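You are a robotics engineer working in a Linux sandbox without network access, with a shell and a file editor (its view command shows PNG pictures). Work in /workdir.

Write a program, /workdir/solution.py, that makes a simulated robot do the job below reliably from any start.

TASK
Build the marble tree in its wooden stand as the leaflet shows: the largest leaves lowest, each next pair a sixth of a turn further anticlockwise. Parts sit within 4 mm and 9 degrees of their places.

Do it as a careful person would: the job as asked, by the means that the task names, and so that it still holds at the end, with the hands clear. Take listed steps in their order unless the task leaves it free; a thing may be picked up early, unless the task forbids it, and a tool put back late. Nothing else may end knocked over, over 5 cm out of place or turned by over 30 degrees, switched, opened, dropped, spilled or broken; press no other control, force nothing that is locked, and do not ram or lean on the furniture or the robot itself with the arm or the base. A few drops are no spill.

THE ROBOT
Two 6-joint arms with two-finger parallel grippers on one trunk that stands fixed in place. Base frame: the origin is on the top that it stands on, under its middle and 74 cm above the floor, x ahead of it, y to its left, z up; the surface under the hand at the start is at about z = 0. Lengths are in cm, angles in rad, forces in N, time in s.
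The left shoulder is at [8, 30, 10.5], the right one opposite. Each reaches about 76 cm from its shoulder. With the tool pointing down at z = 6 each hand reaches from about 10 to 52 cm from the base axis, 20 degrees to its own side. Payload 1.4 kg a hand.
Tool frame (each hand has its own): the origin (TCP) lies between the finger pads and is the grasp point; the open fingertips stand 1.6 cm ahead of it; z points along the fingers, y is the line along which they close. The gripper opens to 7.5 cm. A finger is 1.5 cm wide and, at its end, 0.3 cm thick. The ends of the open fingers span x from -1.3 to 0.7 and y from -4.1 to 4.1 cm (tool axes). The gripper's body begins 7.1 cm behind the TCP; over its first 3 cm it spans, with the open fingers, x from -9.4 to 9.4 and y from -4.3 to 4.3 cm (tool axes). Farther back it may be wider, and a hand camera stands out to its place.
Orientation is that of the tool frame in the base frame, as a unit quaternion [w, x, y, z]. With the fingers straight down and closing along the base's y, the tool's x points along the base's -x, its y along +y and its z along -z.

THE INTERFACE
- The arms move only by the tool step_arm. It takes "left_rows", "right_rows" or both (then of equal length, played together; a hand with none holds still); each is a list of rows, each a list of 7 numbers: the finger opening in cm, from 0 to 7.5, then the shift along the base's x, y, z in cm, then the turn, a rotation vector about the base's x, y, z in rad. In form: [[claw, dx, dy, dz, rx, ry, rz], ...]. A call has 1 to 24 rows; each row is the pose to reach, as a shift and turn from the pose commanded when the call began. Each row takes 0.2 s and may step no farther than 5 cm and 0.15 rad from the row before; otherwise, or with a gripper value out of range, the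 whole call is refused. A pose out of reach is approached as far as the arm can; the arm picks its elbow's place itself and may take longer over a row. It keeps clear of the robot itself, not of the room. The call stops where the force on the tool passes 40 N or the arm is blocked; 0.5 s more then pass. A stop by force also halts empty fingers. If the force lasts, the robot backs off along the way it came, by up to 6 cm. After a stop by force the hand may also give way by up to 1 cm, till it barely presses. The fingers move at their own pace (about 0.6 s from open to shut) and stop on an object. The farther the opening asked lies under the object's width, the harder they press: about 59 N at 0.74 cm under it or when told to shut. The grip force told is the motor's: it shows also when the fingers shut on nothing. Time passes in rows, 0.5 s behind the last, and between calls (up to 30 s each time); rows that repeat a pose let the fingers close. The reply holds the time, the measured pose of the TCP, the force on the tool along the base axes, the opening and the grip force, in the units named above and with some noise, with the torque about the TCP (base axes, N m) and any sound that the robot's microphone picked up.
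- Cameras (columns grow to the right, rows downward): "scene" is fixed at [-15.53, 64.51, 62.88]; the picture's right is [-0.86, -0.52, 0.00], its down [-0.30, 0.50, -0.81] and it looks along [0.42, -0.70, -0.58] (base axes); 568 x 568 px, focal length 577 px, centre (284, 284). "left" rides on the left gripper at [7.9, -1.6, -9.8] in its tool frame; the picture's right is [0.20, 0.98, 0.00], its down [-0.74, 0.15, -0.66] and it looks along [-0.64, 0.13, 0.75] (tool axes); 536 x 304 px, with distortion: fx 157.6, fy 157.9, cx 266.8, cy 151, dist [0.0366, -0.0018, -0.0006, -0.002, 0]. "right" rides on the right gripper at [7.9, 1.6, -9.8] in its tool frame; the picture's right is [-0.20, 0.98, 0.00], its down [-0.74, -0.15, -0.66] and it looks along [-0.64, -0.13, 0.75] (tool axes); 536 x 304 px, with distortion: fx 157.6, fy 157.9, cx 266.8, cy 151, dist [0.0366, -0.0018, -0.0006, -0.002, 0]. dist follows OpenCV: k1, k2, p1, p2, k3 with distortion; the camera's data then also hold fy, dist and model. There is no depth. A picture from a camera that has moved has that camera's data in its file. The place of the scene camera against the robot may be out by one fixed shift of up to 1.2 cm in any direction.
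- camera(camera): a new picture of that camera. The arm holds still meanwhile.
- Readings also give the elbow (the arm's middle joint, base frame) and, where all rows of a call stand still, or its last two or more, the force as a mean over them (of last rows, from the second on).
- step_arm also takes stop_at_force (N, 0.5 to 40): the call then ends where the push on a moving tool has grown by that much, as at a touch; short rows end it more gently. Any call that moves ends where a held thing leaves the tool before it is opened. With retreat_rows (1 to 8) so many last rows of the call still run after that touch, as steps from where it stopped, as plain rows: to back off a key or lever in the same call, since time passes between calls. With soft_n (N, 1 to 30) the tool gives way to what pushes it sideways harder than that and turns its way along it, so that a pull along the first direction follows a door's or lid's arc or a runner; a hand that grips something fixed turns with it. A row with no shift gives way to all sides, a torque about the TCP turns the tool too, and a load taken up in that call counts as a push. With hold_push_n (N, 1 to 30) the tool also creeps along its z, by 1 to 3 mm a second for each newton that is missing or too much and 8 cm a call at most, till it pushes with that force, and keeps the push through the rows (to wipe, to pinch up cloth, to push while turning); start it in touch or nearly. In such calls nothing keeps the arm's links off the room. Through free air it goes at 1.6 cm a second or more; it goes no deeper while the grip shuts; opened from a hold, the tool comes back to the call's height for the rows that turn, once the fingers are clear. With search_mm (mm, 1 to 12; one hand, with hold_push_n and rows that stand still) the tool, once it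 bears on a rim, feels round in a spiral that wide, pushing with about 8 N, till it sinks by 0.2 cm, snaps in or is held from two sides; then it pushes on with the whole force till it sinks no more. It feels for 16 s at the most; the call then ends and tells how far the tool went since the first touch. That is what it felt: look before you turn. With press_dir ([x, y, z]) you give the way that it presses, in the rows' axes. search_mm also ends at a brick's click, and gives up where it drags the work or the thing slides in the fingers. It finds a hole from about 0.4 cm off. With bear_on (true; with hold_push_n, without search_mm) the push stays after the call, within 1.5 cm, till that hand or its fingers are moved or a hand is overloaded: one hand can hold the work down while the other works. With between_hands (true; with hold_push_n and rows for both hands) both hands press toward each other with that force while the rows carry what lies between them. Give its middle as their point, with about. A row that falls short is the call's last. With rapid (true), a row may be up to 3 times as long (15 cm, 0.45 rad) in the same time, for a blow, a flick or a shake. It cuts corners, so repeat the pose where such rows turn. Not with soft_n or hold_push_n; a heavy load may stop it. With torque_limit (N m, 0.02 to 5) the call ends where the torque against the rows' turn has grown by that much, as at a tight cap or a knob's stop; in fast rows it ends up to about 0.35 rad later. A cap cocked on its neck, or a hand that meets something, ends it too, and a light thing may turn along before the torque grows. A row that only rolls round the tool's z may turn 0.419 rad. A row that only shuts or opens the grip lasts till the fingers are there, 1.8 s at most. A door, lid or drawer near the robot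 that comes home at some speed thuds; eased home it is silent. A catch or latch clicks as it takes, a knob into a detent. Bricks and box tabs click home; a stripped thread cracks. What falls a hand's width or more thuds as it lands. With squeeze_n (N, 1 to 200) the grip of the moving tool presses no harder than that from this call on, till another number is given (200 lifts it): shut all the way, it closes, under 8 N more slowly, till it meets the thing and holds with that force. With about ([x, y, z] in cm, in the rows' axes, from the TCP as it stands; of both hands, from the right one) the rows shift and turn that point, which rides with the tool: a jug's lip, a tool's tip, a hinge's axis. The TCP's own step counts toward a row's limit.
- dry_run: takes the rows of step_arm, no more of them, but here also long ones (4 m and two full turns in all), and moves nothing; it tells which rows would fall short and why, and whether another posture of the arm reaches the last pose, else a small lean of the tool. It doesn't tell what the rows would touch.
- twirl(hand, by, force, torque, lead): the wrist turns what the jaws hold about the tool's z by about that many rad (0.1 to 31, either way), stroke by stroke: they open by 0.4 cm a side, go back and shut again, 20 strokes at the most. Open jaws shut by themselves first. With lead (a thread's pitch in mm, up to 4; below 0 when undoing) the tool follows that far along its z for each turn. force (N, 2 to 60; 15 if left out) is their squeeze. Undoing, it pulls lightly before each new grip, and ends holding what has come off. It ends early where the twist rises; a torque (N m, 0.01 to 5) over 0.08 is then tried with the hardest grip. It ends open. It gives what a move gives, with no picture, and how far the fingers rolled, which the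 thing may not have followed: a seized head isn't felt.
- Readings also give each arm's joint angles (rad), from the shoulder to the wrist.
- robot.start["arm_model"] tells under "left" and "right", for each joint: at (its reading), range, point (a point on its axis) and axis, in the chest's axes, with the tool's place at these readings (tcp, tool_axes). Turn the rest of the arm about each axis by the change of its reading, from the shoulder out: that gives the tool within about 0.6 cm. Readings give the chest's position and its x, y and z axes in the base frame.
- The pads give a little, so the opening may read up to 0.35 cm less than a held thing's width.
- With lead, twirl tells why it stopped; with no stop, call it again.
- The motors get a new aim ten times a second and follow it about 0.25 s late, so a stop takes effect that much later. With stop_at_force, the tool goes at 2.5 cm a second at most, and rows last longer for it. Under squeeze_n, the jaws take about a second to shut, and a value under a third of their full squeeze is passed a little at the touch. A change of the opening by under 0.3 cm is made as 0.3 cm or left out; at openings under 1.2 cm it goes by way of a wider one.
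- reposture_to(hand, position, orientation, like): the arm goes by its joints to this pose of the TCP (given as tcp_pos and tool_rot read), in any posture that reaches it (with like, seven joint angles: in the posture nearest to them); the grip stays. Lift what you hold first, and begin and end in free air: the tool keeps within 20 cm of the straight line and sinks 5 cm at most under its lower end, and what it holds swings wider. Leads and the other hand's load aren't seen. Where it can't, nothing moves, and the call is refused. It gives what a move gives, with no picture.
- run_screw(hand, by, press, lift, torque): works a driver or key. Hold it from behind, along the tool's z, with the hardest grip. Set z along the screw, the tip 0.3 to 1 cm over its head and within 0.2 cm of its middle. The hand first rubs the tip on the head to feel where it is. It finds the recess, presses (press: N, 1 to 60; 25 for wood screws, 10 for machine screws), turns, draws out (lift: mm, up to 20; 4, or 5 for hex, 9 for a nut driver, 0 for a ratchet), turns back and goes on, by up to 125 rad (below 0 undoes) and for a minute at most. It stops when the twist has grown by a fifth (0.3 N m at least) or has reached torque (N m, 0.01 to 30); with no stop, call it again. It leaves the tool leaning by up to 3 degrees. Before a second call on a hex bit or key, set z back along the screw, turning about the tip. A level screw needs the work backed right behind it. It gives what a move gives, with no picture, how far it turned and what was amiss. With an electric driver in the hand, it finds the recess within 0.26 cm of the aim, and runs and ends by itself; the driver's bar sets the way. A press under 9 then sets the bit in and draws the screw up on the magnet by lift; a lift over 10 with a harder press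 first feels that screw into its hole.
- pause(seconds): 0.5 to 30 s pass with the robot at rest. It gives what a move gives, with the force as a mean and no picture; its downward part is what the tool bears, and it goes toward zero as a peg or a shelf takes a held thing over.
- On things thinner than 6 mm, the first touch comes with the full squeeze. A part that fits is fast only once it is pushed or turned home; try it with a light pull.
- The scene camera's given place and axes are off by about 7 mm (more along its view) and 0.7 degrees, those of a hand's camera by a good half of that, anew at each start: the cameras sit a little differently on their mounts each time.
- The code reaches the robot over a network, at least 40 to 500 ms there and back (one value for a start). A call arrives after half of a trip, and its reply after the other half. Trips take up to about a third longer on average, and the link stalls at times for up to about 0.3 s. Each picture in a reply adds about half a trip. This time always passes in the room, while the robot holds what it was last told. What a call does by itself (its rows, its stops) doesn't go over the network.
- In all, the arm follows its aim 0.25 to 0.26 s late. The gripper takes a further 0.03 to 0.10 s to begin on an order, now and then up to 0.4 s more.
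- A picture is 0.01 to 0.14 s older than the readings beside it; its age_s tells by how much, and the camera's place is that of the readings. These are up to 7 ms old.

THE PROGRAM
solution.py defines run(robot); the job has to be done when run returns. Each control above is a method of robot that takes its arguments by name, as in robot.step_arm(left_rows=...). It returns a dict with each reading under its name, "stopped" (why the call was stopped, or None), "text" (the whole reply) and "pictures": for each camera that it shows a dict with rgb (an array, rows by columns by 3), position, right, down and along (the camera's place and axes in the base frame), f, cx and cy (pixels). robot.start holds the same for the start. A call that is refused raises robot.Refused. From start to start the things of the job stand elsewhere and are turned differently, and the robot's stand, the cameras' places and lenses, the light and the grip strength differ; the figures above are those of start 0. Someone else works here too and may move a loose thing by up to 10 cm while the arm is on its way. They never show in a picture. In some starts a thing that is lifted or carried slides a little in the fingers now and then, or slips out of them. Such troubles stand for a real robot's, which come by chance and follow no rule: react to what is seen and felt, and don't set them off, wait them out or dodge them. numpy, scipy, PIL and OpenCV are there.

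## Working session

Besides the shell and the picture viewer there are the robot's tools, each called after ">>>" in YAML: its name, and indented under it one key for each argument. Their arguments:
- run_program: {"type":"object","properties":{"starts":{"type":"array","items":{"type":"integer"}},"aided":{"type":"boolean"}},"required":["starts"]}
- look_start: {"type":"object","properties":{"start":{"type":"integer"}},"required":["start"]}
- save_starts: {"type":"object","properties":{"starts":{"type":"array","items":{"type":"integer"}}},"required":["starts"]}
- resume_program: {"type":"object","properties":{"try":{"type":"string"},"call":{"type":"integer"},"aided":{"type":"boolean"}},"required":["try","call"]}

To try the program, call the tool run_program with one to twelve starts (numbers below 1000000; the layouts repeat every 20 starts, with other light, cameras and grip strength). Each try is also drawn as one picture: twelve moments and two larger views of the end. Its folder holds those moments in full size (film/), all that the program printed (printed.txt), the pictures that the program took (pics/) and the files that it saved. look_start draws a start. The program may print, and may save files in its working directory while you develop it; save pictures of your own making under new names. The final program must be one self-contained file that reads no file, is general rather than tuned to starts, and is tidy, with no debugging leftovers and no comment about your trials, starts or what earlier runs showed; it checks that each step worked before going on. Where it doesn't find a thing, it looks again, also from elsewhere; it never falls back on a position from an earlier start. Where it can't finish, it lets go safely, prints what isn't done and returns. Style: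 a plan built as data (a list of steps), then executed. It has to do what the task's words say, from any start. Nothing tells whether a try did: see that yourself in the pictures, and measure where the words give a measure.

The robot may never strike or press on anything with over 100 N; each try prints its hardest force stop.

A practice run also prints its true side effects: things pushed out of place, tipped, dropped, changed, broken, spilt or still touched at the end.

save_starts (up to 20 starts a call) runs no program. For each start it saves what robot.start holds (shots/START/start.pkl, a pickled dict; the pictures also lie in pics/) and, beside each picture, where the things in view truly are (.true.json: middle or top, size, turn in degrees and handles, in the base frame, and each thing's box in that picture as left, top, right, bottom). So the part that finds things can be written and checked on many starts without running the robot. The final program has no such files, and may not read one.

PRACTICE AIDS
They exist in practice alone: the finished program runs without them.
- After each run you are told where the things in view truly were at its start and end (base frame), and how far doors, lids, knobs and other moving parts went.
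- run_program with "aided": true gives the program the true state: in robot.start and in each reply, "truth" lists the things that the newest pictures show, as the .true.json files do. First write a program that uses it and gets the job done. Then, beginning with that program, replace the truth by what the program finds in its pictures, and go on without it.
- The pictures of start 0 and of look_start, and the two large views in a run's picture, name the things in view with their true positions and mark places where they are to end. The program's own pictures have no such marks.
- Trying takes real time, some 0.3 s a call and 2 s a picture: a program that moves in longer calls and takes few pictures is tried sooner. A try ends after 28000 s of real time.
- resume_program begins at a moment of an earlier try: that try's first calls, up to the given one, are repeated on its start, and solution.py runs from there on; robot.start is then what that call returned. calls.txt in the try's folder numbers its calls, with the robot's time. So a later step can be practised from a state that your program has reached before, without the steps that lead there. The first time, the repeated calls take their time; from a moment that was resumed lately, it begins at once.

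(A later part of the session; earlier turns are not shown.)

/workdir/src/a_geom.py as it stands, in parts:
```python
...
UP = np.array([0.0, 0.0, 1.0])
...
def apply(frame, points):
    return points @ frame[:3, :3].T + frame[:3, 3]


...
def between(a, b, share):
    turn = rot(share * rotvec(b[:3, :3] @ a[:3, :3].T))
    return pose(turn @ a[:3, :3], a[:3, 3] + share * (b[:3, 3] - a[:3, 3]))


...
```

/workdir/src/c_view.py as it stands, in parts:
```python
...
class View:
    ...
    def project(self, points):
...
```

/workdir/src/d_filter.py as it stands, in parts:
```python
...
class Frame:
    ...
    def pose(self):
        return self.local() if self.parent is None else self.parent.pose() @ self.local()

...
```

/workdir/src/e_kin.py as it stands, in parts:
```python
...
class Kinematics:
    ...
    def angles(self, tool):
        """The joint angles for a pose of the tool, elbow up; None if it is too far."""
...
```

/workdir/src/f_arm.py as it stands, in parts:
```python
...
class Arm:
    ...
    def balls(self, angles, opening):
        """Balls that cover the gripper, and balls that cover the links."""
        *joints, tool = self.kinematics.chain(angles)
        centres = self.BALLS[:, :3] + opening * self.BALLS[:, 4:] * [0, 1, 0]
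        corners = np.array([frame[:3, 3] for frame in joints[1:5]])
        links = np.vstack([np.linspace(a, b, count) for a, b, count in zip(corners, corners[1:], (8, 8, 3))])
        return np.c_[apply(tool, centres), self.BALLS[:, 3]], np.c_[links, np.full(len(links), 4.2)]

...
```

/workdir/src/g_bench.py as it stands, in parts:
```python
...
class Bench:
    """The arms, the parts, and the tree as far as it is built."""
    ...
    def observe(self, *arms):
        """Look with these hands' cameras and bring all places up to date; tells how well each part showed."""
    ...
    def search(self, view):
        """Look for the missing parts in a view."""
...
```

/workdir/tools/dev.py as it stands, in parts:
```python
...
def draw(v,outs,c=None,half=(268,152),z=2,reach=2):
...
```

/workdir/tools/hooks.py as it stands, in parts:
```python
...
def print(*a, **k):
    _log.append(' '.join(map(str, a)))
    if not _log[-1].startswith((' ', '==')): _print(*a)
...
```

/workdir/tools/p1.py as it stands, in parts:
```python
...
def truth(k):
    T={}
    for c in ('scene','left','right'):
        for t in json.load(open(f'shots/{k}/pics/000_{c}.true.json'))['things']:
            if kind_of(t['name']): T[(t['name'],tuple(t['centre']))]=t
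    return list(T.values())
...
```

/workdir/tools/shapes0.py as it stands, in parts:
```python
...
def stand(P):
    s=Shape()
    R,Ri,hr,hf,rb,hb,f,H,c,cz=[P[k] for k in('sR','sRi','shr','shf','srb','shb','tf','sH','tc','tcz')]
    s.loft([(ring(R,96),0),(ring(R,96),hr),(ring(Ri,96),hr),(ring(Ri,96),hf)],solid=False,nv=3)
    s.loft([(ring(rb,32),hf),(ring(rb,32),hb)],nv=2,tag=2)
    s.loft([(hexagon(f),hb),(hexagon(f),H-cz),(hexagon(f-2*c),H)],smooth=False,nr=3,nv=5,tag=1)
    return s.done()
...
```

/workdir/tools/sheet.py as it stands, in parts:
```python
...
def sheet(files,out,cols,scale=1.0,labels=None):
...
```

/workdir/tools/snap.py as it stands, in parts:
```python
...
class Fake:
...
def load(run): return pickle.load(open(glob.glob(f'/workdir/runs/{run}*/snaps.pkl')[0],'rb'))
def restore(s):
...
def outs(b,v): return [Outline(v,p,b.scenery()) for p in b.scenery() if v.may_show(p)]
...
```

```bash
cd /workdir && cat > tools/v.py <<'E'
from snap import *
import re
O=pickle.load(open('runs/014_start1/probe.pkl','rb'))
b=Bench(Fake(1)); L,R=b.arms; rows={}; G=[]
for kind,key,P,a,r in O:
    m=re.search(r'\(row (\d+): ([^;]*); short by ([\d.]+)',r['text'])
    k=int(m[1])-1 if m else None
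    if kind=='body':
        rad=lambda p: np.linalg.norm((p[:3,3]-R.kinematics.base)[:2])
        rows.setdefault(key[:3],[]).append('  ok ' if not m else f"{rad(P[k]):4.1f}{'B' if 'body' in m[2] else 'x'}")
        if m and 'body' in m[2] and k>0:
            q=R.kinematics.angles(P[k]); g,l=R.balls(q,3.)
            base=np.array([[6,-30,z] for z in (0,2,4,6,8)]); d=cdist(g[:,:3],base)-g[:,3:]; u=cdist(g[:,:3],l[:8,:3])-g[:,3:]
            rows[key[:3]][-1]+=f'({d.min():.1f}@{d.min(1).argmin()},{u.min():.1f})'
    elif m and 'other' in m[2] and k>0:
        A=np.vstack(L.balls(L.kinematics.angles(P[k]),1.5)); B=np.vstack(R.balls(R.kinematics.angles(a),1.2))
        d=cdist(A[:,:3],B[:,:3])-A[:,3:]-B[:,3]; i,j=np.unravel_index(d.argmin(),d.shape); G.append((d.min(),i,j))
for k,v in rows.items(): print(k,*v)
print(len(R.BALLS),sorted([(round(float(g),1),int(i),int(j)) for g,i,j in G])[::-1][:30]); print(np.percentile([g[0] for g in G],[0,25,50,75,100]))
E
python3 tools/v.py
```

```text
(0, 0, 0) 15.8B(6.7@85,3.9) 15.0B(7.2@85,3.6) 11.0B(8.9@85,2.5) 11.8x
(0, 0, 30) 15.0B(6.2@86,3.5) 14.2B(6.8@86,3.4)  9.4B(8.0@18,1.9) 11.8x
(0, 0, -30)   ok    ok    ok  11.8x
(0, 0, 60) 11.0B(6.3@84,3.8) 11.8B(7.9@82,5.3) 10.2B(8.3@18,5.8) 13.4x
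(0, 0, -60) 11.0B(6.3@83,3.8) 11.0B(7.2@80,4.6) 10.2B(8.3@23,5.8) 13.4x
(0, 0, 90) 12.6B(7.1@82,5.1) 12.6B(7.6@82,5.1) 11.0B(8.8@82,5.7) 15.0x
(0, 16, 0) 19.0B(6.3@85,4.1) 18.2B(6.3@85,3.6) 15.8B(7.6@85,3.7)   ok 
(0, 16, 30) 16.6B(5.1@86,3.0) 16.6B(5.9@86,3.3) 13.4B(7.2@86,3.2)   ok 
(0, 16, -30) 11.8B(1.7@85,0.5) 10.2B(2.6@85,0.8)  8.6B(6.5@85,1.7)   ok 
(0, 16, 60) 12.6B(6.7@84,4.5) 12.6B(7.5@82,4.9) 11.0B(8.7@82,5.5) 11.0x
(0, 16, -60) 12.6B(6.7@83,4.5) 12.6B(7.5@80,4.9) 11.0B(8.7@80,5.5) 11.0x
(0, 16, 90) 12.6B(7.1@82,5.0) 12.6B(7.6@82,5.1) 11.0B(8.8@82,5.6) 17.4x
(0, 25, 0) 19.8B(5.8@85,4.1) 19.8B(6.1@85,3.8) 17.4B(6.6@85,3.5)   ok 
(0, 25, 30) 17.4B(4.9@86,3.4) 17.4B(5.3@86,3.1) 14.2B(5.9@86,3.1)   ok 
(0, 25, -30) 11.0B(1.1@85,-0.5) 11.0B(1.8@85,0.1)  8.6B(5.4@85,2.1)   ok 
(0, 25, 60) 12.6B(6.4@82,4.4) 13.4B(7.6@82,5.1) 11.8B(8.7@82,5.6) 11.8x
(0, 25, -60) 13.4B(7.1@83,5.0) 13.4B(7.6@80,5.1) 11.0B(8.1@80,5.0) 11.8x
(0, 25, 90) 12.6B(7.2@82,5.1) 12.6B(7.7@82,5.2) 11.0B(8.8@82,5.6) 21.4x
(0, 36, 0) 19.8B(4.8@85,4.2) 20.6B(5.6@85,4.0) 20.6B(6.9@85,4.1)   ok 
(0, 36, 30) 17.4B(4.5@86,4.0) 17.4B(4.5@86,3.1) 16.6B(5.4@86,2.7)  9.4x
(0, 36, -30) 15.8B(3.3@85,3.0) 11.8B(1.6@85,-0.5)  9.4B(4.0@85,2.0)  9.4x
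(0, 36, 60) 12.6B(5.8@82,4.1) 13.4B(7.0@82,4.6) 12.6B(8.5@82,5.5) 14.2x
(0, 36, -60) 13.4B(6.6@80,4.8) 13.4B(7.0@80,4.6) 11.8B(7.9@80,4.9) 14.2x
(0, 36, 90) 13.4x 13.4x 13.4x 27.0x
(60, 25, 0) 19.0B   ok 
(60, 25, -40)   ok    ok 
(90, 25, 0) 19.0B 28.6B(17.2@85,13.6)
(90, 25, -40) 22.2B(10.8@85,9.0) 27.8B(18.5@85,15.0)
89 [(-0.6, 76, 79), (-1.1, 76, 87), (-1.2, 74, 87), (-1.5, 74, 76), (-1.6, 74, 76), (-2.0, 75, 76), (-2.0, 68, 76), (-2.1, 76, 87), (-2.1, 76, 76), (-2.5, 68, 74), (-2.7, 78, 76), (-2.7, 75, 76), (-2.7, 74, 76), (-2.7, 69, 76), (-2.8, 79, 76), (-2.8, 78, 76), (-2.8, 74, 88), (-3.1, 70, 79), (-3.2, 78, 76), (-3.2, 76, 76), (-3.2, 75, 79), (-3.3, 76, 76), (-3.4, 79, 76), (-3.4, 78, 76), (-3.4, 75, 87), (-3.5, 78, 76), (-3.5, 78, 76), (-3.5, 75, 76), (-3.6, 78, 76), (-3.6, 74, 87)]
[-5.17 -4.3  -3.79 -2.84 -0.58]
```

```bash
cd /workdir && cat > tools/v.py <<'E'
from p1 import *
import re
from scipy.optimize import least_squares
O=pickle.load(open('runs/014_start1/probe.pkl','rb'))
b=Bench(Fake(1)); L,R=b.arms; B=[];OK=[]
for kind,key,P,a,r in O:
    m=re.search(r'\(row (\d+): ([^;]*); short by ([\d.]+)',r['text'])
    if kind=='body' and key[0]==0:
        k=int(m[1])-1 if m else len(P)
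        if m and 'body' in m[2]: B.append((key,between(P[k-1],P[k],.5)))
        OK+=P[:k]
def gap(x,T):
    T=np.array(T); pts=np.array([x[:3],x[4:7],x[4:7]*[1,-1,1]]); rad=np.array([x[3],x[7],x[7]])
    w=np.einsum('nij,kj->nki',T[:,:3,:3],pts)+T[:,None,:3,3]-[6+x[9],-30,0]
    w[...,2]=np.maximum(w[...,2]-x[8],0)
    return (np.linalg.norm(w,axis=2)-rad).min(1)
f=lambda x: np.r_[gap(x,[t for _,t in B]),.5*np.minimum(gap(x,OK),0),.05*(x-x0)]
x0=np.array([8.5,1.6,-10,8,-2,3,-7,8,10,0]); s=least_squares(f,x0,loss='soft_l1',f_scale=.3); print(s.x); g=gap(s.x,[t for _,t in B]); print(g.std(),np.sort(g)[[0,1,2,-3,-2,-1]],gap(s.x,OK).min())
for k in range(20):
    T=truth(k); print(k,[round(float(min(np.hypot(t['centre'][0]-6,t['centre'][1]-y) for t in T)),1) for y in (-30,30)],end='; ')
E
python3 tools/v.py
```

```text
[ 9.24  1.56 -9.23  7.56 -0.01  5.61 -4.84  7.19  9.26  0.35]
0.5039817546615217 [-0.81 -0.71 -0.65  1.73  1.96  2.01] -1.014219357454886
0 [17.8, 16.6]; 1 [20.5, 16.7]; 2 [18.9, 17.3]; 3 [19.3, 17.6]; 4 [15.5, 16.6]; 5 [11.4, 13.9]; 6 [15.7, 17.0]; 7 [15.8, 17.6]; 8 [18.6, 18.2]; 9 [16.5, 17.4]; 10 [16.5, 12.1]; 11 [17.3, 16.4]; 12 [21.2, 17.8]; 13 [18.6, 17.5]; 14 [15.5, 10.7]; 15 [18.0, 16.3]; 16 [17.9, 16.7]; 17 [18.7, 19.2]; 18 [18.7, 18.6]; 19 [18.4, 20.2]; 
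```

```bash
cd /workdir && cat > tools/v.py <<'E'
from snap import *
S=load('013'); ims=[]
for i,k,z in ((3,0,4),(4,0,4),(7,0,2.2),(7,1,2.2)):
    b,arms,T=restore(S[i]); s=b.observe(*arms); v=b.views[k]; c=v.project(apply(b.stand.pose(),UP*2))
    ims.append(draw(v,outs(b,v),c,(320/z,180/z),z))
sheet(ims,'view/a.png',2)
E
python3 tools/v.py
```

```text
(no output)
```

View /workdir/view/a.png

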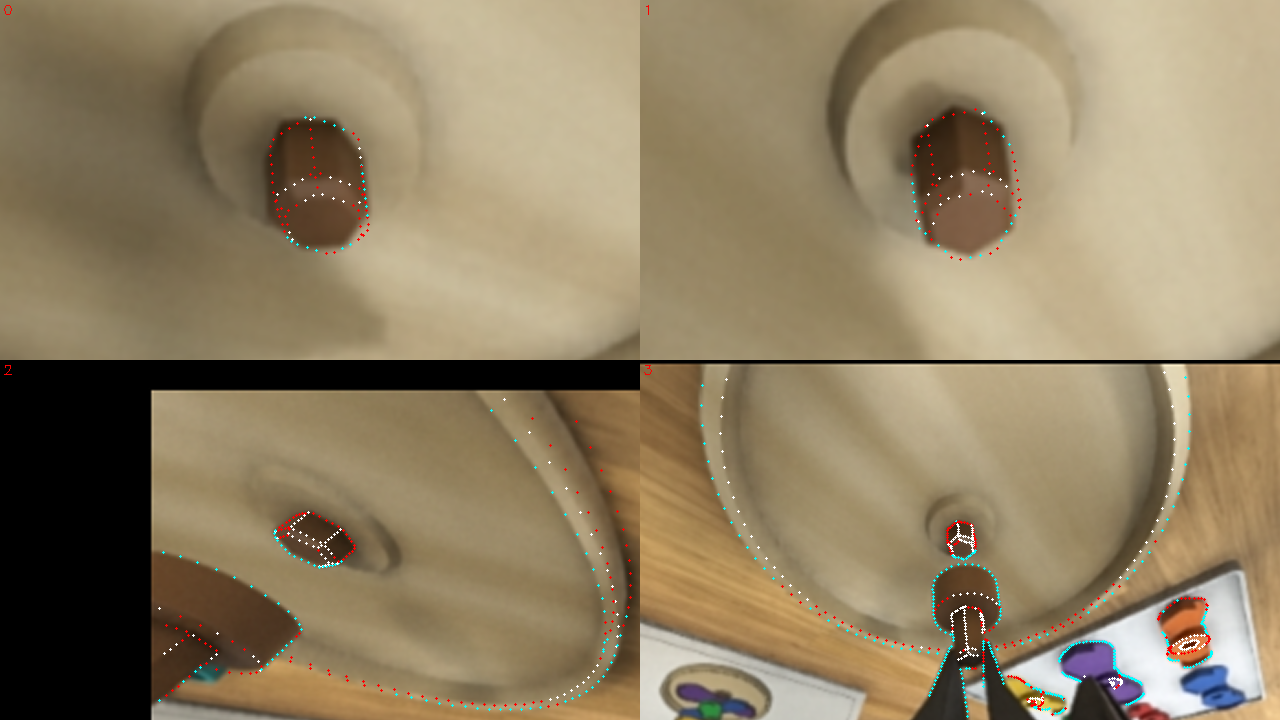

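```bash
cd /workdir && ls && cat mk.sh && wc -l src/* && cat src/a_geom.py src/a2_const.py src/b_shape.py
```

```text
mk.sh
pics
res.pkl
runs
shots
solution.py
src
start0
tools
view
#!/bin/bash
# mk.sh [dev [limit]]
cd /workdir; cat src/a_geom.py src/a2_const.py src/[b-z]_*.py > solution.py
if [ "$1" = dev ]; then cat tools/hooks.py >> solution.py; [ -n "$2" ] && echo "_D['limit']=$2" >> solution.py; fi
python3 -m py_compile solution.py; rm -rf __pycache__
   25 src/a2_const.py
   84 src/a_geom.py
  123 src/b_shape.py
  172 src/c_view.py
  141 src/d_filter.py
   83 src/e_kin.py
  168 src/f_arm.py
  134 src/g_bench.py
  134 src/h_plan.py
  295 src/i_build.py
 1359 total
from collections import namedtuple
from itertools import combinations, islice, product

import cv2
import numpy as np
from scipy.spatial import ConvexHull, cKDTree
from scipy.spatial.distance import cdist
from scipy.spatial.transform import Rotation

DEG = np.pi / 180
UP = np.array([0.0, 0.0, 1.0])


# ---------------------------------------------------------------- geometry

def rot(vector):
    return cv2.Rodrigues(np.array(vector, float))[0]


def rotvec(matrix):
    return Rotation.from_matrix(matrix).as_rotvec()


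def pose(matrix, position):
    out = np.eye(4)
    out[:3, :3], out[:3, 3] = matrix, position
    return out


def shift(x=0.0, y=0.0, z=0.0):
    return pose(np.eye(3), [x, y, z])


def upright(position, yaw):
    return pose(rot(UP * yaw), position)


def twisted(twist):
    return pose(rot(twist[3:]), twist[:3])


def inv(frame):
    return pose(frame[:3, :3].T, -frame[:3, :3].T @ frame[:3, 3])


def apply(frame, points):
    return points @ frame[:3, :3].T + frame[:3, 3]


def unit(vectors):
    return vectors / np.maximum(np.linalg.norm(vectors, axis=-1, keepdims=True), 1e-12)


def wrap(angle, period=2 * np.pi):
    return (angle + period / 2) % period - period / 2


def yaw_of(frame):
    return np.arctan2(frame[1, 0] - frame[0, 1], frame[0, 0] + frame[1, 1])


def lean_of(frame):
    return np.arccos(np.clip(frame[2, 2], -1, 1))


def apart(a, b):
    """Distance and angle between two poses."""
    cosine = ((a[:3, :3] * b[:3, :3]).sum() - 1) / 2
    return np.linalg.norm(a[:3, 3] - b[:3, 3]), np.arccos(np.clip(cosine, -1, 1))


def between(a, b, share):
    turn = rot(share * rotvec(b[:3, :3] @ a[:3, :3].T))
    return pose(turn @ a[:3, :3], a[:3, 3] + share * (b[:3, 3] - a[:3, 3]))


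def ring(radius, sides=32, phase=0.0):
    angles = phase + np.arange(sides) * 2 * np.pi / sides
    return radius * np.c_[np.cos(angles), np.sin(angles)]


def hexagon(across_flats):
    return ring(across_flats / np.sqrt(3), 6, np.pi / 6)


# ---------------------------------------------------------------- the kit (cm)

LEAVES = ["purple", "blue", "green", "yellow", "orange", "red"]  # largest first
HUB, HUB_HEIGHT, HOLE = 1.4, 1.2, 1.25
PEG, CHAMFER, CHAMFER_IN = 1.2, 0.2, 0.11
TRUNK_BODY, TRUNK_TOP = 1.5, 3.7
STAND_RADIUS, STAND_INNER, STAND_RIM, STAND_FLOOR = 9.57, 9.1, 2.45, 1.2
STAND_SEAT, STAND_TOP = 1.6, 2.7
WING_PLATE, WING_WALL = 0.25, 1.0
LARGEST_WING = [(0.9, 1.3), (1.95, 1.6), (3.9, 2.18), (4.7, 2.35), (5.5, 2.33), (6.25, 2.0), (7.0, 1.25), (7.72, 0)]
SMALLEST_WING = [(0.9, 1.15), (1.95, 1.3), (2.6, 1.39), (3.05, 1.42), (3.45, 1.35), (3.9, 1.1), (4.3, 0.6), (4.72, 0)]
BUD_PROFILE = [(1.4, 0), (1.4, 1.5), (1.65, 2.0), (1.6, 2.6), (1.2, 3.2), (0.6, 3.7), (0.03, 4.1)]
TRAY_FLOOR = 0.4
FINGER_BACK, FINGER_END = 0.7, 1.6
FINGER_SECTIONS = [(-5.3, -9.6, 2.5, 2.0), (-3.2, -5.4, 1.5, 0.8), (-1.35, -3.5, 0.68, 0.1), (1.6, -0.55, 0.16, 0.1)]

# Colour: (hue, its tolerance, least and greatest saturation).
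COLOURS = {
    "purple": (268, 22, 0.22, 1.1), "blue": (218, 20, 0.33, 1.1), "green": (135, 28, 0.28, 1.1),
    "yellow": (48, 10, 0.62, 1.1), "orange": (23, 10, 0.64, 1.1), "red": (0, 12, 0.4, 1.1),
    "pink": (330, 22, 0.18, 0.75), "brown": (21, 11, 0.2, 0.72), "wood": (40, 14, 0.1, 0.44),
    "table": (34, 12, 0.3, 0.72),
}


# ---------------------------------------------------------------- the parts' shapes

SHARP, SMOOTH, HOLLOW = range(3)


class Shape:
    """Points along a part's edges, and convex solids that tell what it hides."""

    def __init__(self):
        self.rows, self.solids = [], []

    def edge(self, a, b, face1, face2, kind, colour, spacing=0.2):
        length = np.linalg.norm(b - a)
        count = max(1, round(length / spacing))
        for t in (np.arange(count) + 0.5) / count:
            self.rows.append((a + t * (b - a), unit(b - a), face1, face2, kind, length / count, colour))

    def prism(self, outline, low, high):
        sides = np.roll(outline, -1, 0) - outline
        normals = unit(np.c_[sides[:, 1], -sides[:, 0], np.zeros(len(sides))])
        walls = np.c_[normals, (normals[:, :2] * outline).sum(1)]
        self.solids.append(np.vstack([walls, [[0, 0, -1, -low], [0, 0, 1, high]]]))

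    def lathe(self, levels, colour, sides=SMOOTH, soft_rings=(), spacing=0.2):
        """Edges of a body that is given as (outline, height) pairs from its foot on."""
        rings = [np.c_[outline, np.full(len(outline), z)] for outline, z in levels]
        bands = [unit(np.cross(np.roll(a, -1, 0) - a, b - a)) for a, b in zip(rings, rings[1:])]
        count = len(rings[0])
        faces = [np.tile(-UP, (count, 1))] + bands + [np.tile(UP, (count, 1))]
        for i in range(count):
            for k, points in enumerate(rings):
                a, b = points[i], points[(i + 1) % count]
                convex = np.cross(faces[k][i], faces[k + 1][i]) @ (b - a) < 0
                kind = SMOOTH if k in soft_rings else SHARP if convex else HOLLOW
                self.edge(a, b, faces[k][i], faces[k + 1][i], kind, colour, spacing)
            for k, band in enumerate(bands):
                if levels[k][1] != levels[k + 1][1]:
                    self.edge(rings[k][i], rings[k + 1][i], band[i - 1], band[i], sides, colour, spacing)

    def peg(self, low, high):
        self.lathe([(hexagon(PEG), low), (hexagon(PEG), high - CHAMFER), (hexagon(PEG - 2 * CHAMFER_IN), high)],
                   "brown", SHARP, soft_rings=(0,), spacing=0.15)
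        self.prism(hexagon(PEG), low, high - CHAMFER)

    def finish(self, footprint=None):
        self.footprint = footprint
        (self.points, self.tangents, self.face1, self.face2,
         self.kinds, self.lengths, self.colours) = map(np.array, zip(*self.rows))
        self.reach = np.linalg.norm(self.points, axis=1).max()
        return self

    def hides(self, eye, points, beyond=1.0, swell=-0.02):
        """Which of the rays from the eye to the points pass through the part."""
        hidden = np.zeros(len(points), bool)
        for planes in self.solids:
            room = planes[:, 3] + swell - planes[:, :3] @ eye
            rate = (points - eye) @ planes[:, :3].T
            t = room / np.where(np.abs(rate) < 1e-9, 1e-9, rate)
            hidden |= np.where(rate < 0, t, 0).max(1) < np.minimum(np.where(rate < 0, beyond, t).min(1), beyond)
        return hidden


def stand_shape():
    shape = Shape()
    shape.lathe([(ring(STAND_RADIUS, 96), 0), (ring(STAND_RADIUS, 96), STAND_RIM),
                 (ring(STAND_INNER, 96), STAND_RIM), (ring(STAND_INNER, 96), STAND_FLOOR)], "wood",
                soft_rings=(3,), spacing=0.6)
    shape.peg(STAND_SEAT, STAND_TOP)
    return shape.finish(ring(STAND_RADIUS))


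def trunk_shape():
    shape = Shape()
    shape.lathe([(ring(HUB), 0), (ring(HUB), TRUNK_BODY)], "brown")
    shape.prism(ring(HUB), 0, TRUNK_BODY)
    shape.peg(TRUNK_BODY, TRUNK_TOP)
    return shape.finish(ring(HUB))


def bud_shape():
    shape = Shape()
    shape.lathe([(ring(r), z) for r, z in BUD_PROFILE], "pink", soft_rings=range(1, len(BUD_PROFILE)))
    for (r0, z0), (r1, z1) in zip(BUD_PROFILE, BUD_PROFILE[1:]):
        shape.prism(ring(min(r0, r1)), z0, z1)
    return shape.finish(ring(max(BUD_PROFILE)[0]))


def leaf_shape(colour):
    size = LEAVES.index(colour) / (len(LEAVES) - 1)
    x, y = ((1 - size) * np.array(LARGEST_WING) + size * np.array(SMALLEST_WING)).T
    shape = Shape()
    shape.lathe([(ring(HUB), 0), (ring(HUB), HUB_HEIGHT)], colour)
    shape.prism(ring(HUB), 0, HUB_HEIGHT)
    hole = np.c_[hexagon(HOLE), np.full(6, HUB_HEIGHT)]
    for a, b in zip(hole, np.roll(hole, -1, 0)):
        shape.edge(a, b, UP, -unit((a + b) * [1, 1, 0]), SHARP, colour)
    wing = np.vstack([np.c_[x, -y], np.c_[x, y][-2::-1]])
    for outline in (wing, -wing):
        shape.prism(outline, 0, WING_PLATE)
        for i, (a, b) in enumerate(zip(outline, outline[1:])):
            out = unit(np.array([b[1] - a[1], a[0] - b[0], 0]))
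            walled = len(x) - 2 <= i < len(outline) - 2
            height = WING_WALL if walled else WING_PLATE
            if walled:
                shape.prism(np.array([a, b, b - 0.2 * out[:2], a - 0.2 * out[:2]]), 0, height)
            shape.edge(np.r_[a, height], np.r_[b, height], UP, out, SMOOTH, colour, 0.3)
            shape.edge(np.r_[a, 0], np.r_[b, 0], -UP, out, SMOOTH, colour, 0.3)
    return shape.finish(np.vstack([wing, -wing]))


def finger_shape(side):
    """A finger in the tool's axes, with its inner face at y = 0. Only its last 3 cm have edges."""
    levels = [(np.array([(front, 0), (FINGER_BACK, 0), (FINGER_BACK, side * thick), (front, side * rib)])[::side], z)
              for z, front, thick, rib in FINGER_SECTIONS]
    shape = Shape()
    shape.lathe(levels[-2:], "dark", SMOOTH, (0, 1))
    shape.rows = [row for row in shape.rows if row[0][2] > levels[-2][1]]
    for pair in zip(levels, levels[1:]):
        planes = ConvexHull(np.vstack([np.c_[outline, np.full(4, z)] for outline, z in pair])).equations
        shape.solids.append(np.unique(planes.round(6), axis=0) * [1, 1, 1, -1])
    shape.prism(np.array([(-10, -4.5), (0.7, -4.5), (0.7, 3), (-10, 3)])[::side] * [1, side], -8.5, -5.3)
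    return shape.finish()
```

```bash
cd /workdir && cat src/c_view.py src/d_filter.py
```

```text
# ---------------------------------------------------------------- pictures

def ramp(values, middle, width):
    return np.clip((values - middle) / width + 0.5, 0, 1)


def white_balance(picture):
    """Gains that make the paper and the walls in a picture neutral."""
    rgb = cv2.GaussianBlur(picture["rgb"].astype(np.float32), (0, 0), 1).reshape(-1, 3)
    pale = rgb[(rgb.min(1) > 0.76 * rgb.max(1)) & (rgb.max(1) > 110) & (rgb.max(1) < 250)]
    if len(pale) < 500:
        return np.ones(3)
    return np.clip([1, 1, 0.96] / np.median(pale / pale[:, 1:2], axis=0), 0.88, 1.14)


class View:
    """A hand camera's picture, with the frame that the camera rides in."""

    def __init__(self, picture, camera, gains):
        self.image = cv2.GaussianBlur((picture["rgb"] * gains).astype(np.float32), (0, 0), 0.6)
        self.hsv = cv2.cvtColor(self.image, cv2.COLOR_RGB2HSV)
        self.focal = np.array([picture["f"], picture.get("fy", picture["f"])])
        self.centre = np.array([picture["cx"], picture["cy"]])
        self.distortion = np.array(picture.get("dist", np.zeros(5)), float)
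        self.camera, self.masks = camera, {}

    def mask(self, colour):
        """How well each pixel has that colour, from 0 to 1; "dark" is the grippers'."""
        if colour not in self.masks:
            hue, saturation, value = cv2.split(self.hsv)
            if colour == "dark":
                mask = ramp(-saturation * value, -40, 20) * ramp(-value, -105, 30)
            elif colour == "white":
                mask = ramp(-saturation, -0.2, 0.1) * ramp(value, 95, 30)
            else:
                middle, tolerance, least, most = COLOURS[colour]
                if colour == "brown":  # In the shade it takes on the colour of what is near.
                    widening = np.interp(value, [60, 110, 170], [20, 6, 0])
                    middle, tolerance = middle + widening, tolerance + widening
                mask = (ramp(-np.abs(wrap(hue - middle, 360)), -tolerance, 0.6 * tolerance)
                        * ramp(saturation, least, 0.14) * ramp(-saturation, -most, 0.14)
                        * ramp(saturation * value, 12, 8))
            self.masks[colour] = mask.astype(np.float32)
        return self.masks[colour]

    def project(self, points):
        local = apply(inv(self.camera.pose()), points)
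        x, y = np.moveaxis(local[..., :2] / np.maximum(local[..., 2:], 1e-3), -1, 0)
        k1, k2, p1, p2, k3 = self.distortion
        r2 = np.minimum(x * x + y * y, 6)
        gain = 1 + r2 * (k1 + r2 * (k2 + r2 * k3))
        bent = np.stack([x * gain + 2 * p1 * x * y + p2 * (r2 + 2 * x * x),
                         y * gain + p1 * (r2 + 2 * y * y) + 2 * p2 * x * y], -1)
        return bent * self.focal + self.centre

    def inside(self, pixels, margin=3):
        size = np.array(self.image.shape[1::-1])
        return ((pixels > margin) & (pixels < size - 1 - margin)).all(-1)

    def may_show(self, part):
        if part.colour == "dark":
            return part.parent is self.camera.parent
        local = apply(inv(self.camera.pose()), part.pose()[:3, 3])
        return local[2] > 0 and np.linalg.norm(local) < 42


def sample(image, pixels):
    grid = pixels.astype(np.float32).reshape(len(pixels), -1, 2)
    values = cv2.remap(image, grid, None, cv2.INTER_LINEAR, borderMode=cv2.BORDER_REPLICATE)
    return values.reshape(pixels.shape[:-1] + image.shape[2:])


class Outline:
    """The edges of one part that one view should show, and where the picture has them."""

    def __init__(self, view, part, others=()):
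        self.view, self.part = view, part
        shape, place, eye = part.shape, part.pose(), view.camera.pose()[:3, 3]
        local_eye = apply(inv(place), eye)
        sight = unit(local_eye - shape.points)
        front1, front2 = (sight * shape.face1).sum(1) > 0, (sight * shape.face2).sum(1) > 0
        shown = np.choose(shape.kinds, [front1 | front2, front1 != front2, front1 & front2])
        index = np.flatnonzero(shown & view.inside(view.project(apply(place, shape.points))))
        index = index[~shape.hides(local_eye, shape.points[index])]
        across = unit(np.cross(shape.tangents[index], sight[index]))
        across *= np.where((across * (shape.face1 + shape.face2)[index]).sum(1) < 0, -1, 1)[:, None]
        points = apply(place, shape.points[index])
        beside = apply(place, shape.points[index] + 0.15 * across)
        border = (front1 != front2)[index] & ~shape.hides(local_eye, apply(inv(place), beside), 3)
        free = np.ones(len(index), bool)
        for other in others:
            back = inv(other.pose())
            if other is not part and len(points) and other.may_hide(eye, place[:3, 3], shape.reach):
                swell = 0.12 if other.colour == "dark" != part.colour else -0.02
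                for probe in (points, beside):
                    free &= ~other.shape.hides(apply(back, eye), apply(back, probe), swell=swell)
                if other.colour == part.colour:
                    border &= ~other.shape.hides(apply(back, eye), apply(back, beside), 3)
        index, points, beside = index[free], points[free], beside[free]
        self.local, self.border, self.colours = shape.points[index], border[free], shape.colours[index]
        pixels = view.project(points)
        along = (view.project(points + 0.01 * shape.tangents[index] @ place[:3, :3].T) - pixels) / 0.01
        self.spans = np.minimum(np.linalg.norm(along, axis=1) * shape.lengths[index], 4)
        self.normals = unit(along)[:, ::-1] * [1, -1]
        self.normals *= np.where(((view.project(beside) - pixels) * self.normals).sum(1) < 0, -1, 1)[:, None]

    def __len__(self):
        return len(self.local)

    def pixels(self):
        return self.view.project(apply(self.part.pose(), self.local))

    def own_colour(self, pixels):
        values = np.zeros(pixels.shape[:-1], np.float32)
        for colour in set(self.colours):
            chosen = self.colours == colour
            values[chosen] = sample(self.view.mask(colour), pixels[chosen])
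        return values

    def best_shift(self, radius):
        """The shift in pixels that lays the border best onto the picture, and how well, from 0 to 1."""
        steps = np.arange(-radius, radius + 1, 1 + radius // 16)
        shifts = np.stack(np.meshgrid(steps, steps), -1).reshape(-1, 2)
        pixels = self.pixels()[:, None] + shifts
        normals = self.normals[:, None]
        inner, outer = self.own_colour(pixels - 1.5 * normals), self.own_colour(pixels + 1.5 * normals)
        contrast = np.linalg.norm(sample(self.view.image, pixels + normals)
                                  - sample(self.view.image, pixels - normals), axis=2)
        merit = inner * (0.3 + 0.35 * (1 - outer) + 0.35 * contrast / (contrast + 25))
        weights = self.spans * self.border
        scores = weights @ merit / max(weights.sum(), 1e-6)
        best = np.argmax(scores - 0.05 * (shifts ** 2).sum(1) / radius ** 2)
        return shifts[best], scores[best]

    def match(self, reach):
        """For each edge point: how far outward the picture has it (pixels), and how surely."""
        steps = np.arange(-reach - 2, reach + 2.01, 0.5)
        pixels = self.pixels()[:, None] + steps[:, None] * self.normals[:, None]
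        sideways = self.normals[:, None, ::-1] * [0.7, -0.7]
        profile = sum(sample(self.view.image, pixels + k * sideways) for k in (-1, 0, 1)) / 3
        own = self.own_colour(pixels)
        change = profile[:, 4:-2] - profile[:, 2:-4]
        slope = np.linalg.norm(change, axis=2)
        inner, outer = own[:, :-6], own[:, 6:]
        gate = inner * np.where(self.border[:, None], 1 - 0.85 * outer, outer * (reach <= 2))
        wood = self.colours == "wood"
        gate[wood] = inner[wood] * (change[wood].sum(2) < 0)
        steps = steps[3:-3]
        peaks = (slope[:, 1:-1] >= slope[:, :-2]) & (slope[:, 1:-1] > slope[:, 2:])
        merit = peaks * (np.sqrt(slope) * gate * np.exp(-(steps / reach) ** 2))[:, 1:-1]
        rows, best = np.arange(len(merit)), merit.argmax(1) + 1
        before, top, after = (slope[rows, best + k] for k in (-1, 0, 1))
        offsets = steps[best] + np.clip(0.25 * (before - after) / np.minimum(before - 2 * top + after, -1e-6), -0.25, 0.25)
        trust = (merit.max(1) > 0) * gate[rows, best] * top ** 2 / (top ** 2 + 10 ** 2)
        return offsets, trust

    def sharpness(self):
        """How closely all edges, the inner ones too, lie on the picture's."""
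        if not len(self):
            return 0.0
        offsets, trust = self.match(1.5)
        return self.spans @ (trust * (np.exp(-(offsets / 0.6) ** 2) - 0.3))

    def agreement(self):
        """Length of border (pixels) that the picture confirms, and length that it should show."""
        if not len(self):
            return np.zeros(2)
        offsets, trust = self.match(2)
        weights = self.spans * self.border
        return np.array([weights @ ((np.abs(offsets) < 1.2) & (trust > 0.2)), weights.sum()])


# ---------------------------------------------------------------- what is known of places

def spread(side, height, lean, turn):
    """Standard deviations of a pose, from cm and degrees."""
    return np.array([side, side, height, lean * DEG, lean * DEG, turn * DEG])


class Estimate:
    """A Kalman filter over small corrections to all frames: the arms', the cameras' and the parts'."""

    def __init__(self):
        self.mean, self.covariance = np.zeros(0), np.zeros((0, 0))

    def add(self, deviations):
        index = np.arange(len(deviations)) + len(self.mean)
        self.mean = np.r_[self.mean, np.zeros(len(index))]
        self.covariance = np.pad(self.covariance, (0, len(index)))
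        self.fade(index, 0, deviations)
        return index

    def fade(self, index, keep, deviations):
        """Keep that share of some corrections and add fresh doubt to them."""
        self.mean[index] *= keep
        self.covariance[index] *= keep
        self.covariance[:, index] *= keep
        self.covariance[index, index] += np.square(deviations)

    def save(self):
        return self.mean.copy(), self.covariance.copy()

    def restore(self, saved):
        self.mean, self.covariance = saved[0].copy(), saved[1].copy()

    def slopes(self, view, part, points, directions):
        """How points of a part move along given directions in the picture with each correction."""
        pixels = view.project(points)
        pull = np.stack([((view.project(points + 1e-3 * axis) - pixels) * directions).sum(1) / 1e-3
                         for axis in np.eye(3)], 1)
        slopes = np.zeros((len(points), len(self.mean)))
        for sign, frame in ((1, part), (-1, view.camera)):
            while frame is not None:
                place = frame.pose()
                axes = place[:3, :3]
                local = np.c_[pull @ axes, np.cross(points - place[:3, 3], pull) @ axes]
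                slopes[:, frame.index] += sign * local @ frame.basis
                frame = frame.parent
        return slopes

    def fit(self, views, parts, scenery=(), search=True):
        """Correct all frames so that the parts' edges lie where the views show them."""
        prior, weight = self.mean.copy(), np.linalg.inv(self.covariance)
        scenery = list(parts) + [part for part in scenery if part not in parts]

        def outlines():
            found = [Outline(view, part, scenery) for view in views for part in parts if view.may_show(part)]
            return [outline for outline in found if outline.spans @ outline.border > 12]

        def solve(terms, start):
            matrix, vector = weight.copy(), weight @ (prior - start)
            for slopes, misses, weights in terms:
                matrix += slopes.T @ (slopes * weights[:, None])
                vector += slopes.T @ (weights * misses)
            self.mean = start + np.linalg.solve(matrix, vector)
            return matrix

        if search:
            shifts = []
            for outline in outlines():
                middle = apply(outline.part.pose(), np.tile(outline.local.mean(0), (2, 1)))
                slopes = self.slopes(outline.view, outline.part, middle, np.eye(2))
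                doubt = np.sqrt(np.diag(slopes @ self.covariance @ slopes.T).max())
                offset, score = outline.best_shift(int(np.clip(3 * doubt, 4, 24)))
                shifts.append((slopes, offset, np.full(2, 0.5 * ramp(score, 0.4, 0.3))))
            for scale in (np.inf, 5, 3):
                solve([(slopes, offset, weights / (1 + np.sum((offset - slopes @ (self.mean - prior)) ** 2) / scale ** 2))
                       for slopes, offset, weights in shifts], prior)
        for reaches in ((6, 4, 3), (3, 2, 2, 1.5, 1.5))[0 if search else 1:]:
            self.seen = outlines()
            for reach in reaches:
                terms = []
                for outline in self.seen:
                    offsets, trust = outline.match(reach)
                    points = apply(outline.part.pose(), outline.local)
                    weights = trust * outline.spans / (1 + (offsets / (0.35 * reach)) ** 2) / max(reach, 2)
                    terms.append((self.slopes(outline.view, outline.part, points, outline.normals), offsets, weights))
                matrix = solve(terms, self.mean)
        self.covariance = np.linalg.inv(matrix)
        return {part: Sighting(*sum((o.agreement() for o in self.seen if o.part is part), np.zeros(2)))
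                for part in parts}


class Sighting(namedtuple("Sighting", "confirmed expected")):
    """How much of a part's border the pictures confirm, and how much they should show (pixels)."""

    def good(self):
        return self.expected > 25 and self.confirmed > 0.5 * self.expected

    def bad(self):
        return self.expected > 40 and self.confirmed < 0.35 * self.expected


class Frame:
    """A pose in a parent frame (or in the room), known up to a correction that the estimate holds."""

    def __init__(self, estimate, parent, base, deviations):
        self.estimate, self.parent, self.base = estimate, parent, base
        self.index, self.basis = estimate.add(deviations), np.eye(6, len(deviations))

    def local(self):
        return self.base @ twisted(self.basis @ self.estimate.mean[self.index])

    def pose(self):
        return self.local() if self.parent is None else self.parent.pose() @ self.local()

    def put(self, place, deviations, parent=None, pivot=np.eye(4)):
        """Start afresh from this pose in the room. The deviations are in the axes of the pivot, a local frame."""
        self.parent, self.base = parent, place if parent is None else inv(parent.pose()) @ place
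        axes = pivot[:3, :3]
        self.basis = np.block([[axes, np.cross(pivot[:3, 3], axes.T).T], [np.zeros((3, 3)), axes]])
        self.estimate.fade(self.index, 0, deviations)

    def turn(self, angle):
        self.base = self.base @ upright(np.zeros(3), angle)
        self.basis = np.kron(np.eye(2), rot(-UP * angle)) @ self.basis

    def loosen(self, deviations):
        self.estimate.fade(self.index, 1, deviations)


class Part(Frame):
    def __init__(self, estimate, shape, colour, kind=None):
        super().__init__(estimate, None, np.eye(4), np.ones(6))
        self.shape, self.colour, self.kind = shape, colour, kind
        self.found = self.in_the_way = False  # A part that is missed still counts as an obstacle where it was.

    def may_hide(self, eye, middle, radius):
        """Whether the part comes near the line of sight to a ball."""
        sight, own = unit(middle - eye), self.pose()[:3, 3] - eye
        reach = 11 if self.colour == "dark" else self.shape.reach
        return np.linalg.norm(own - max(own @ sight, 0) * sight) < radius + reach
```

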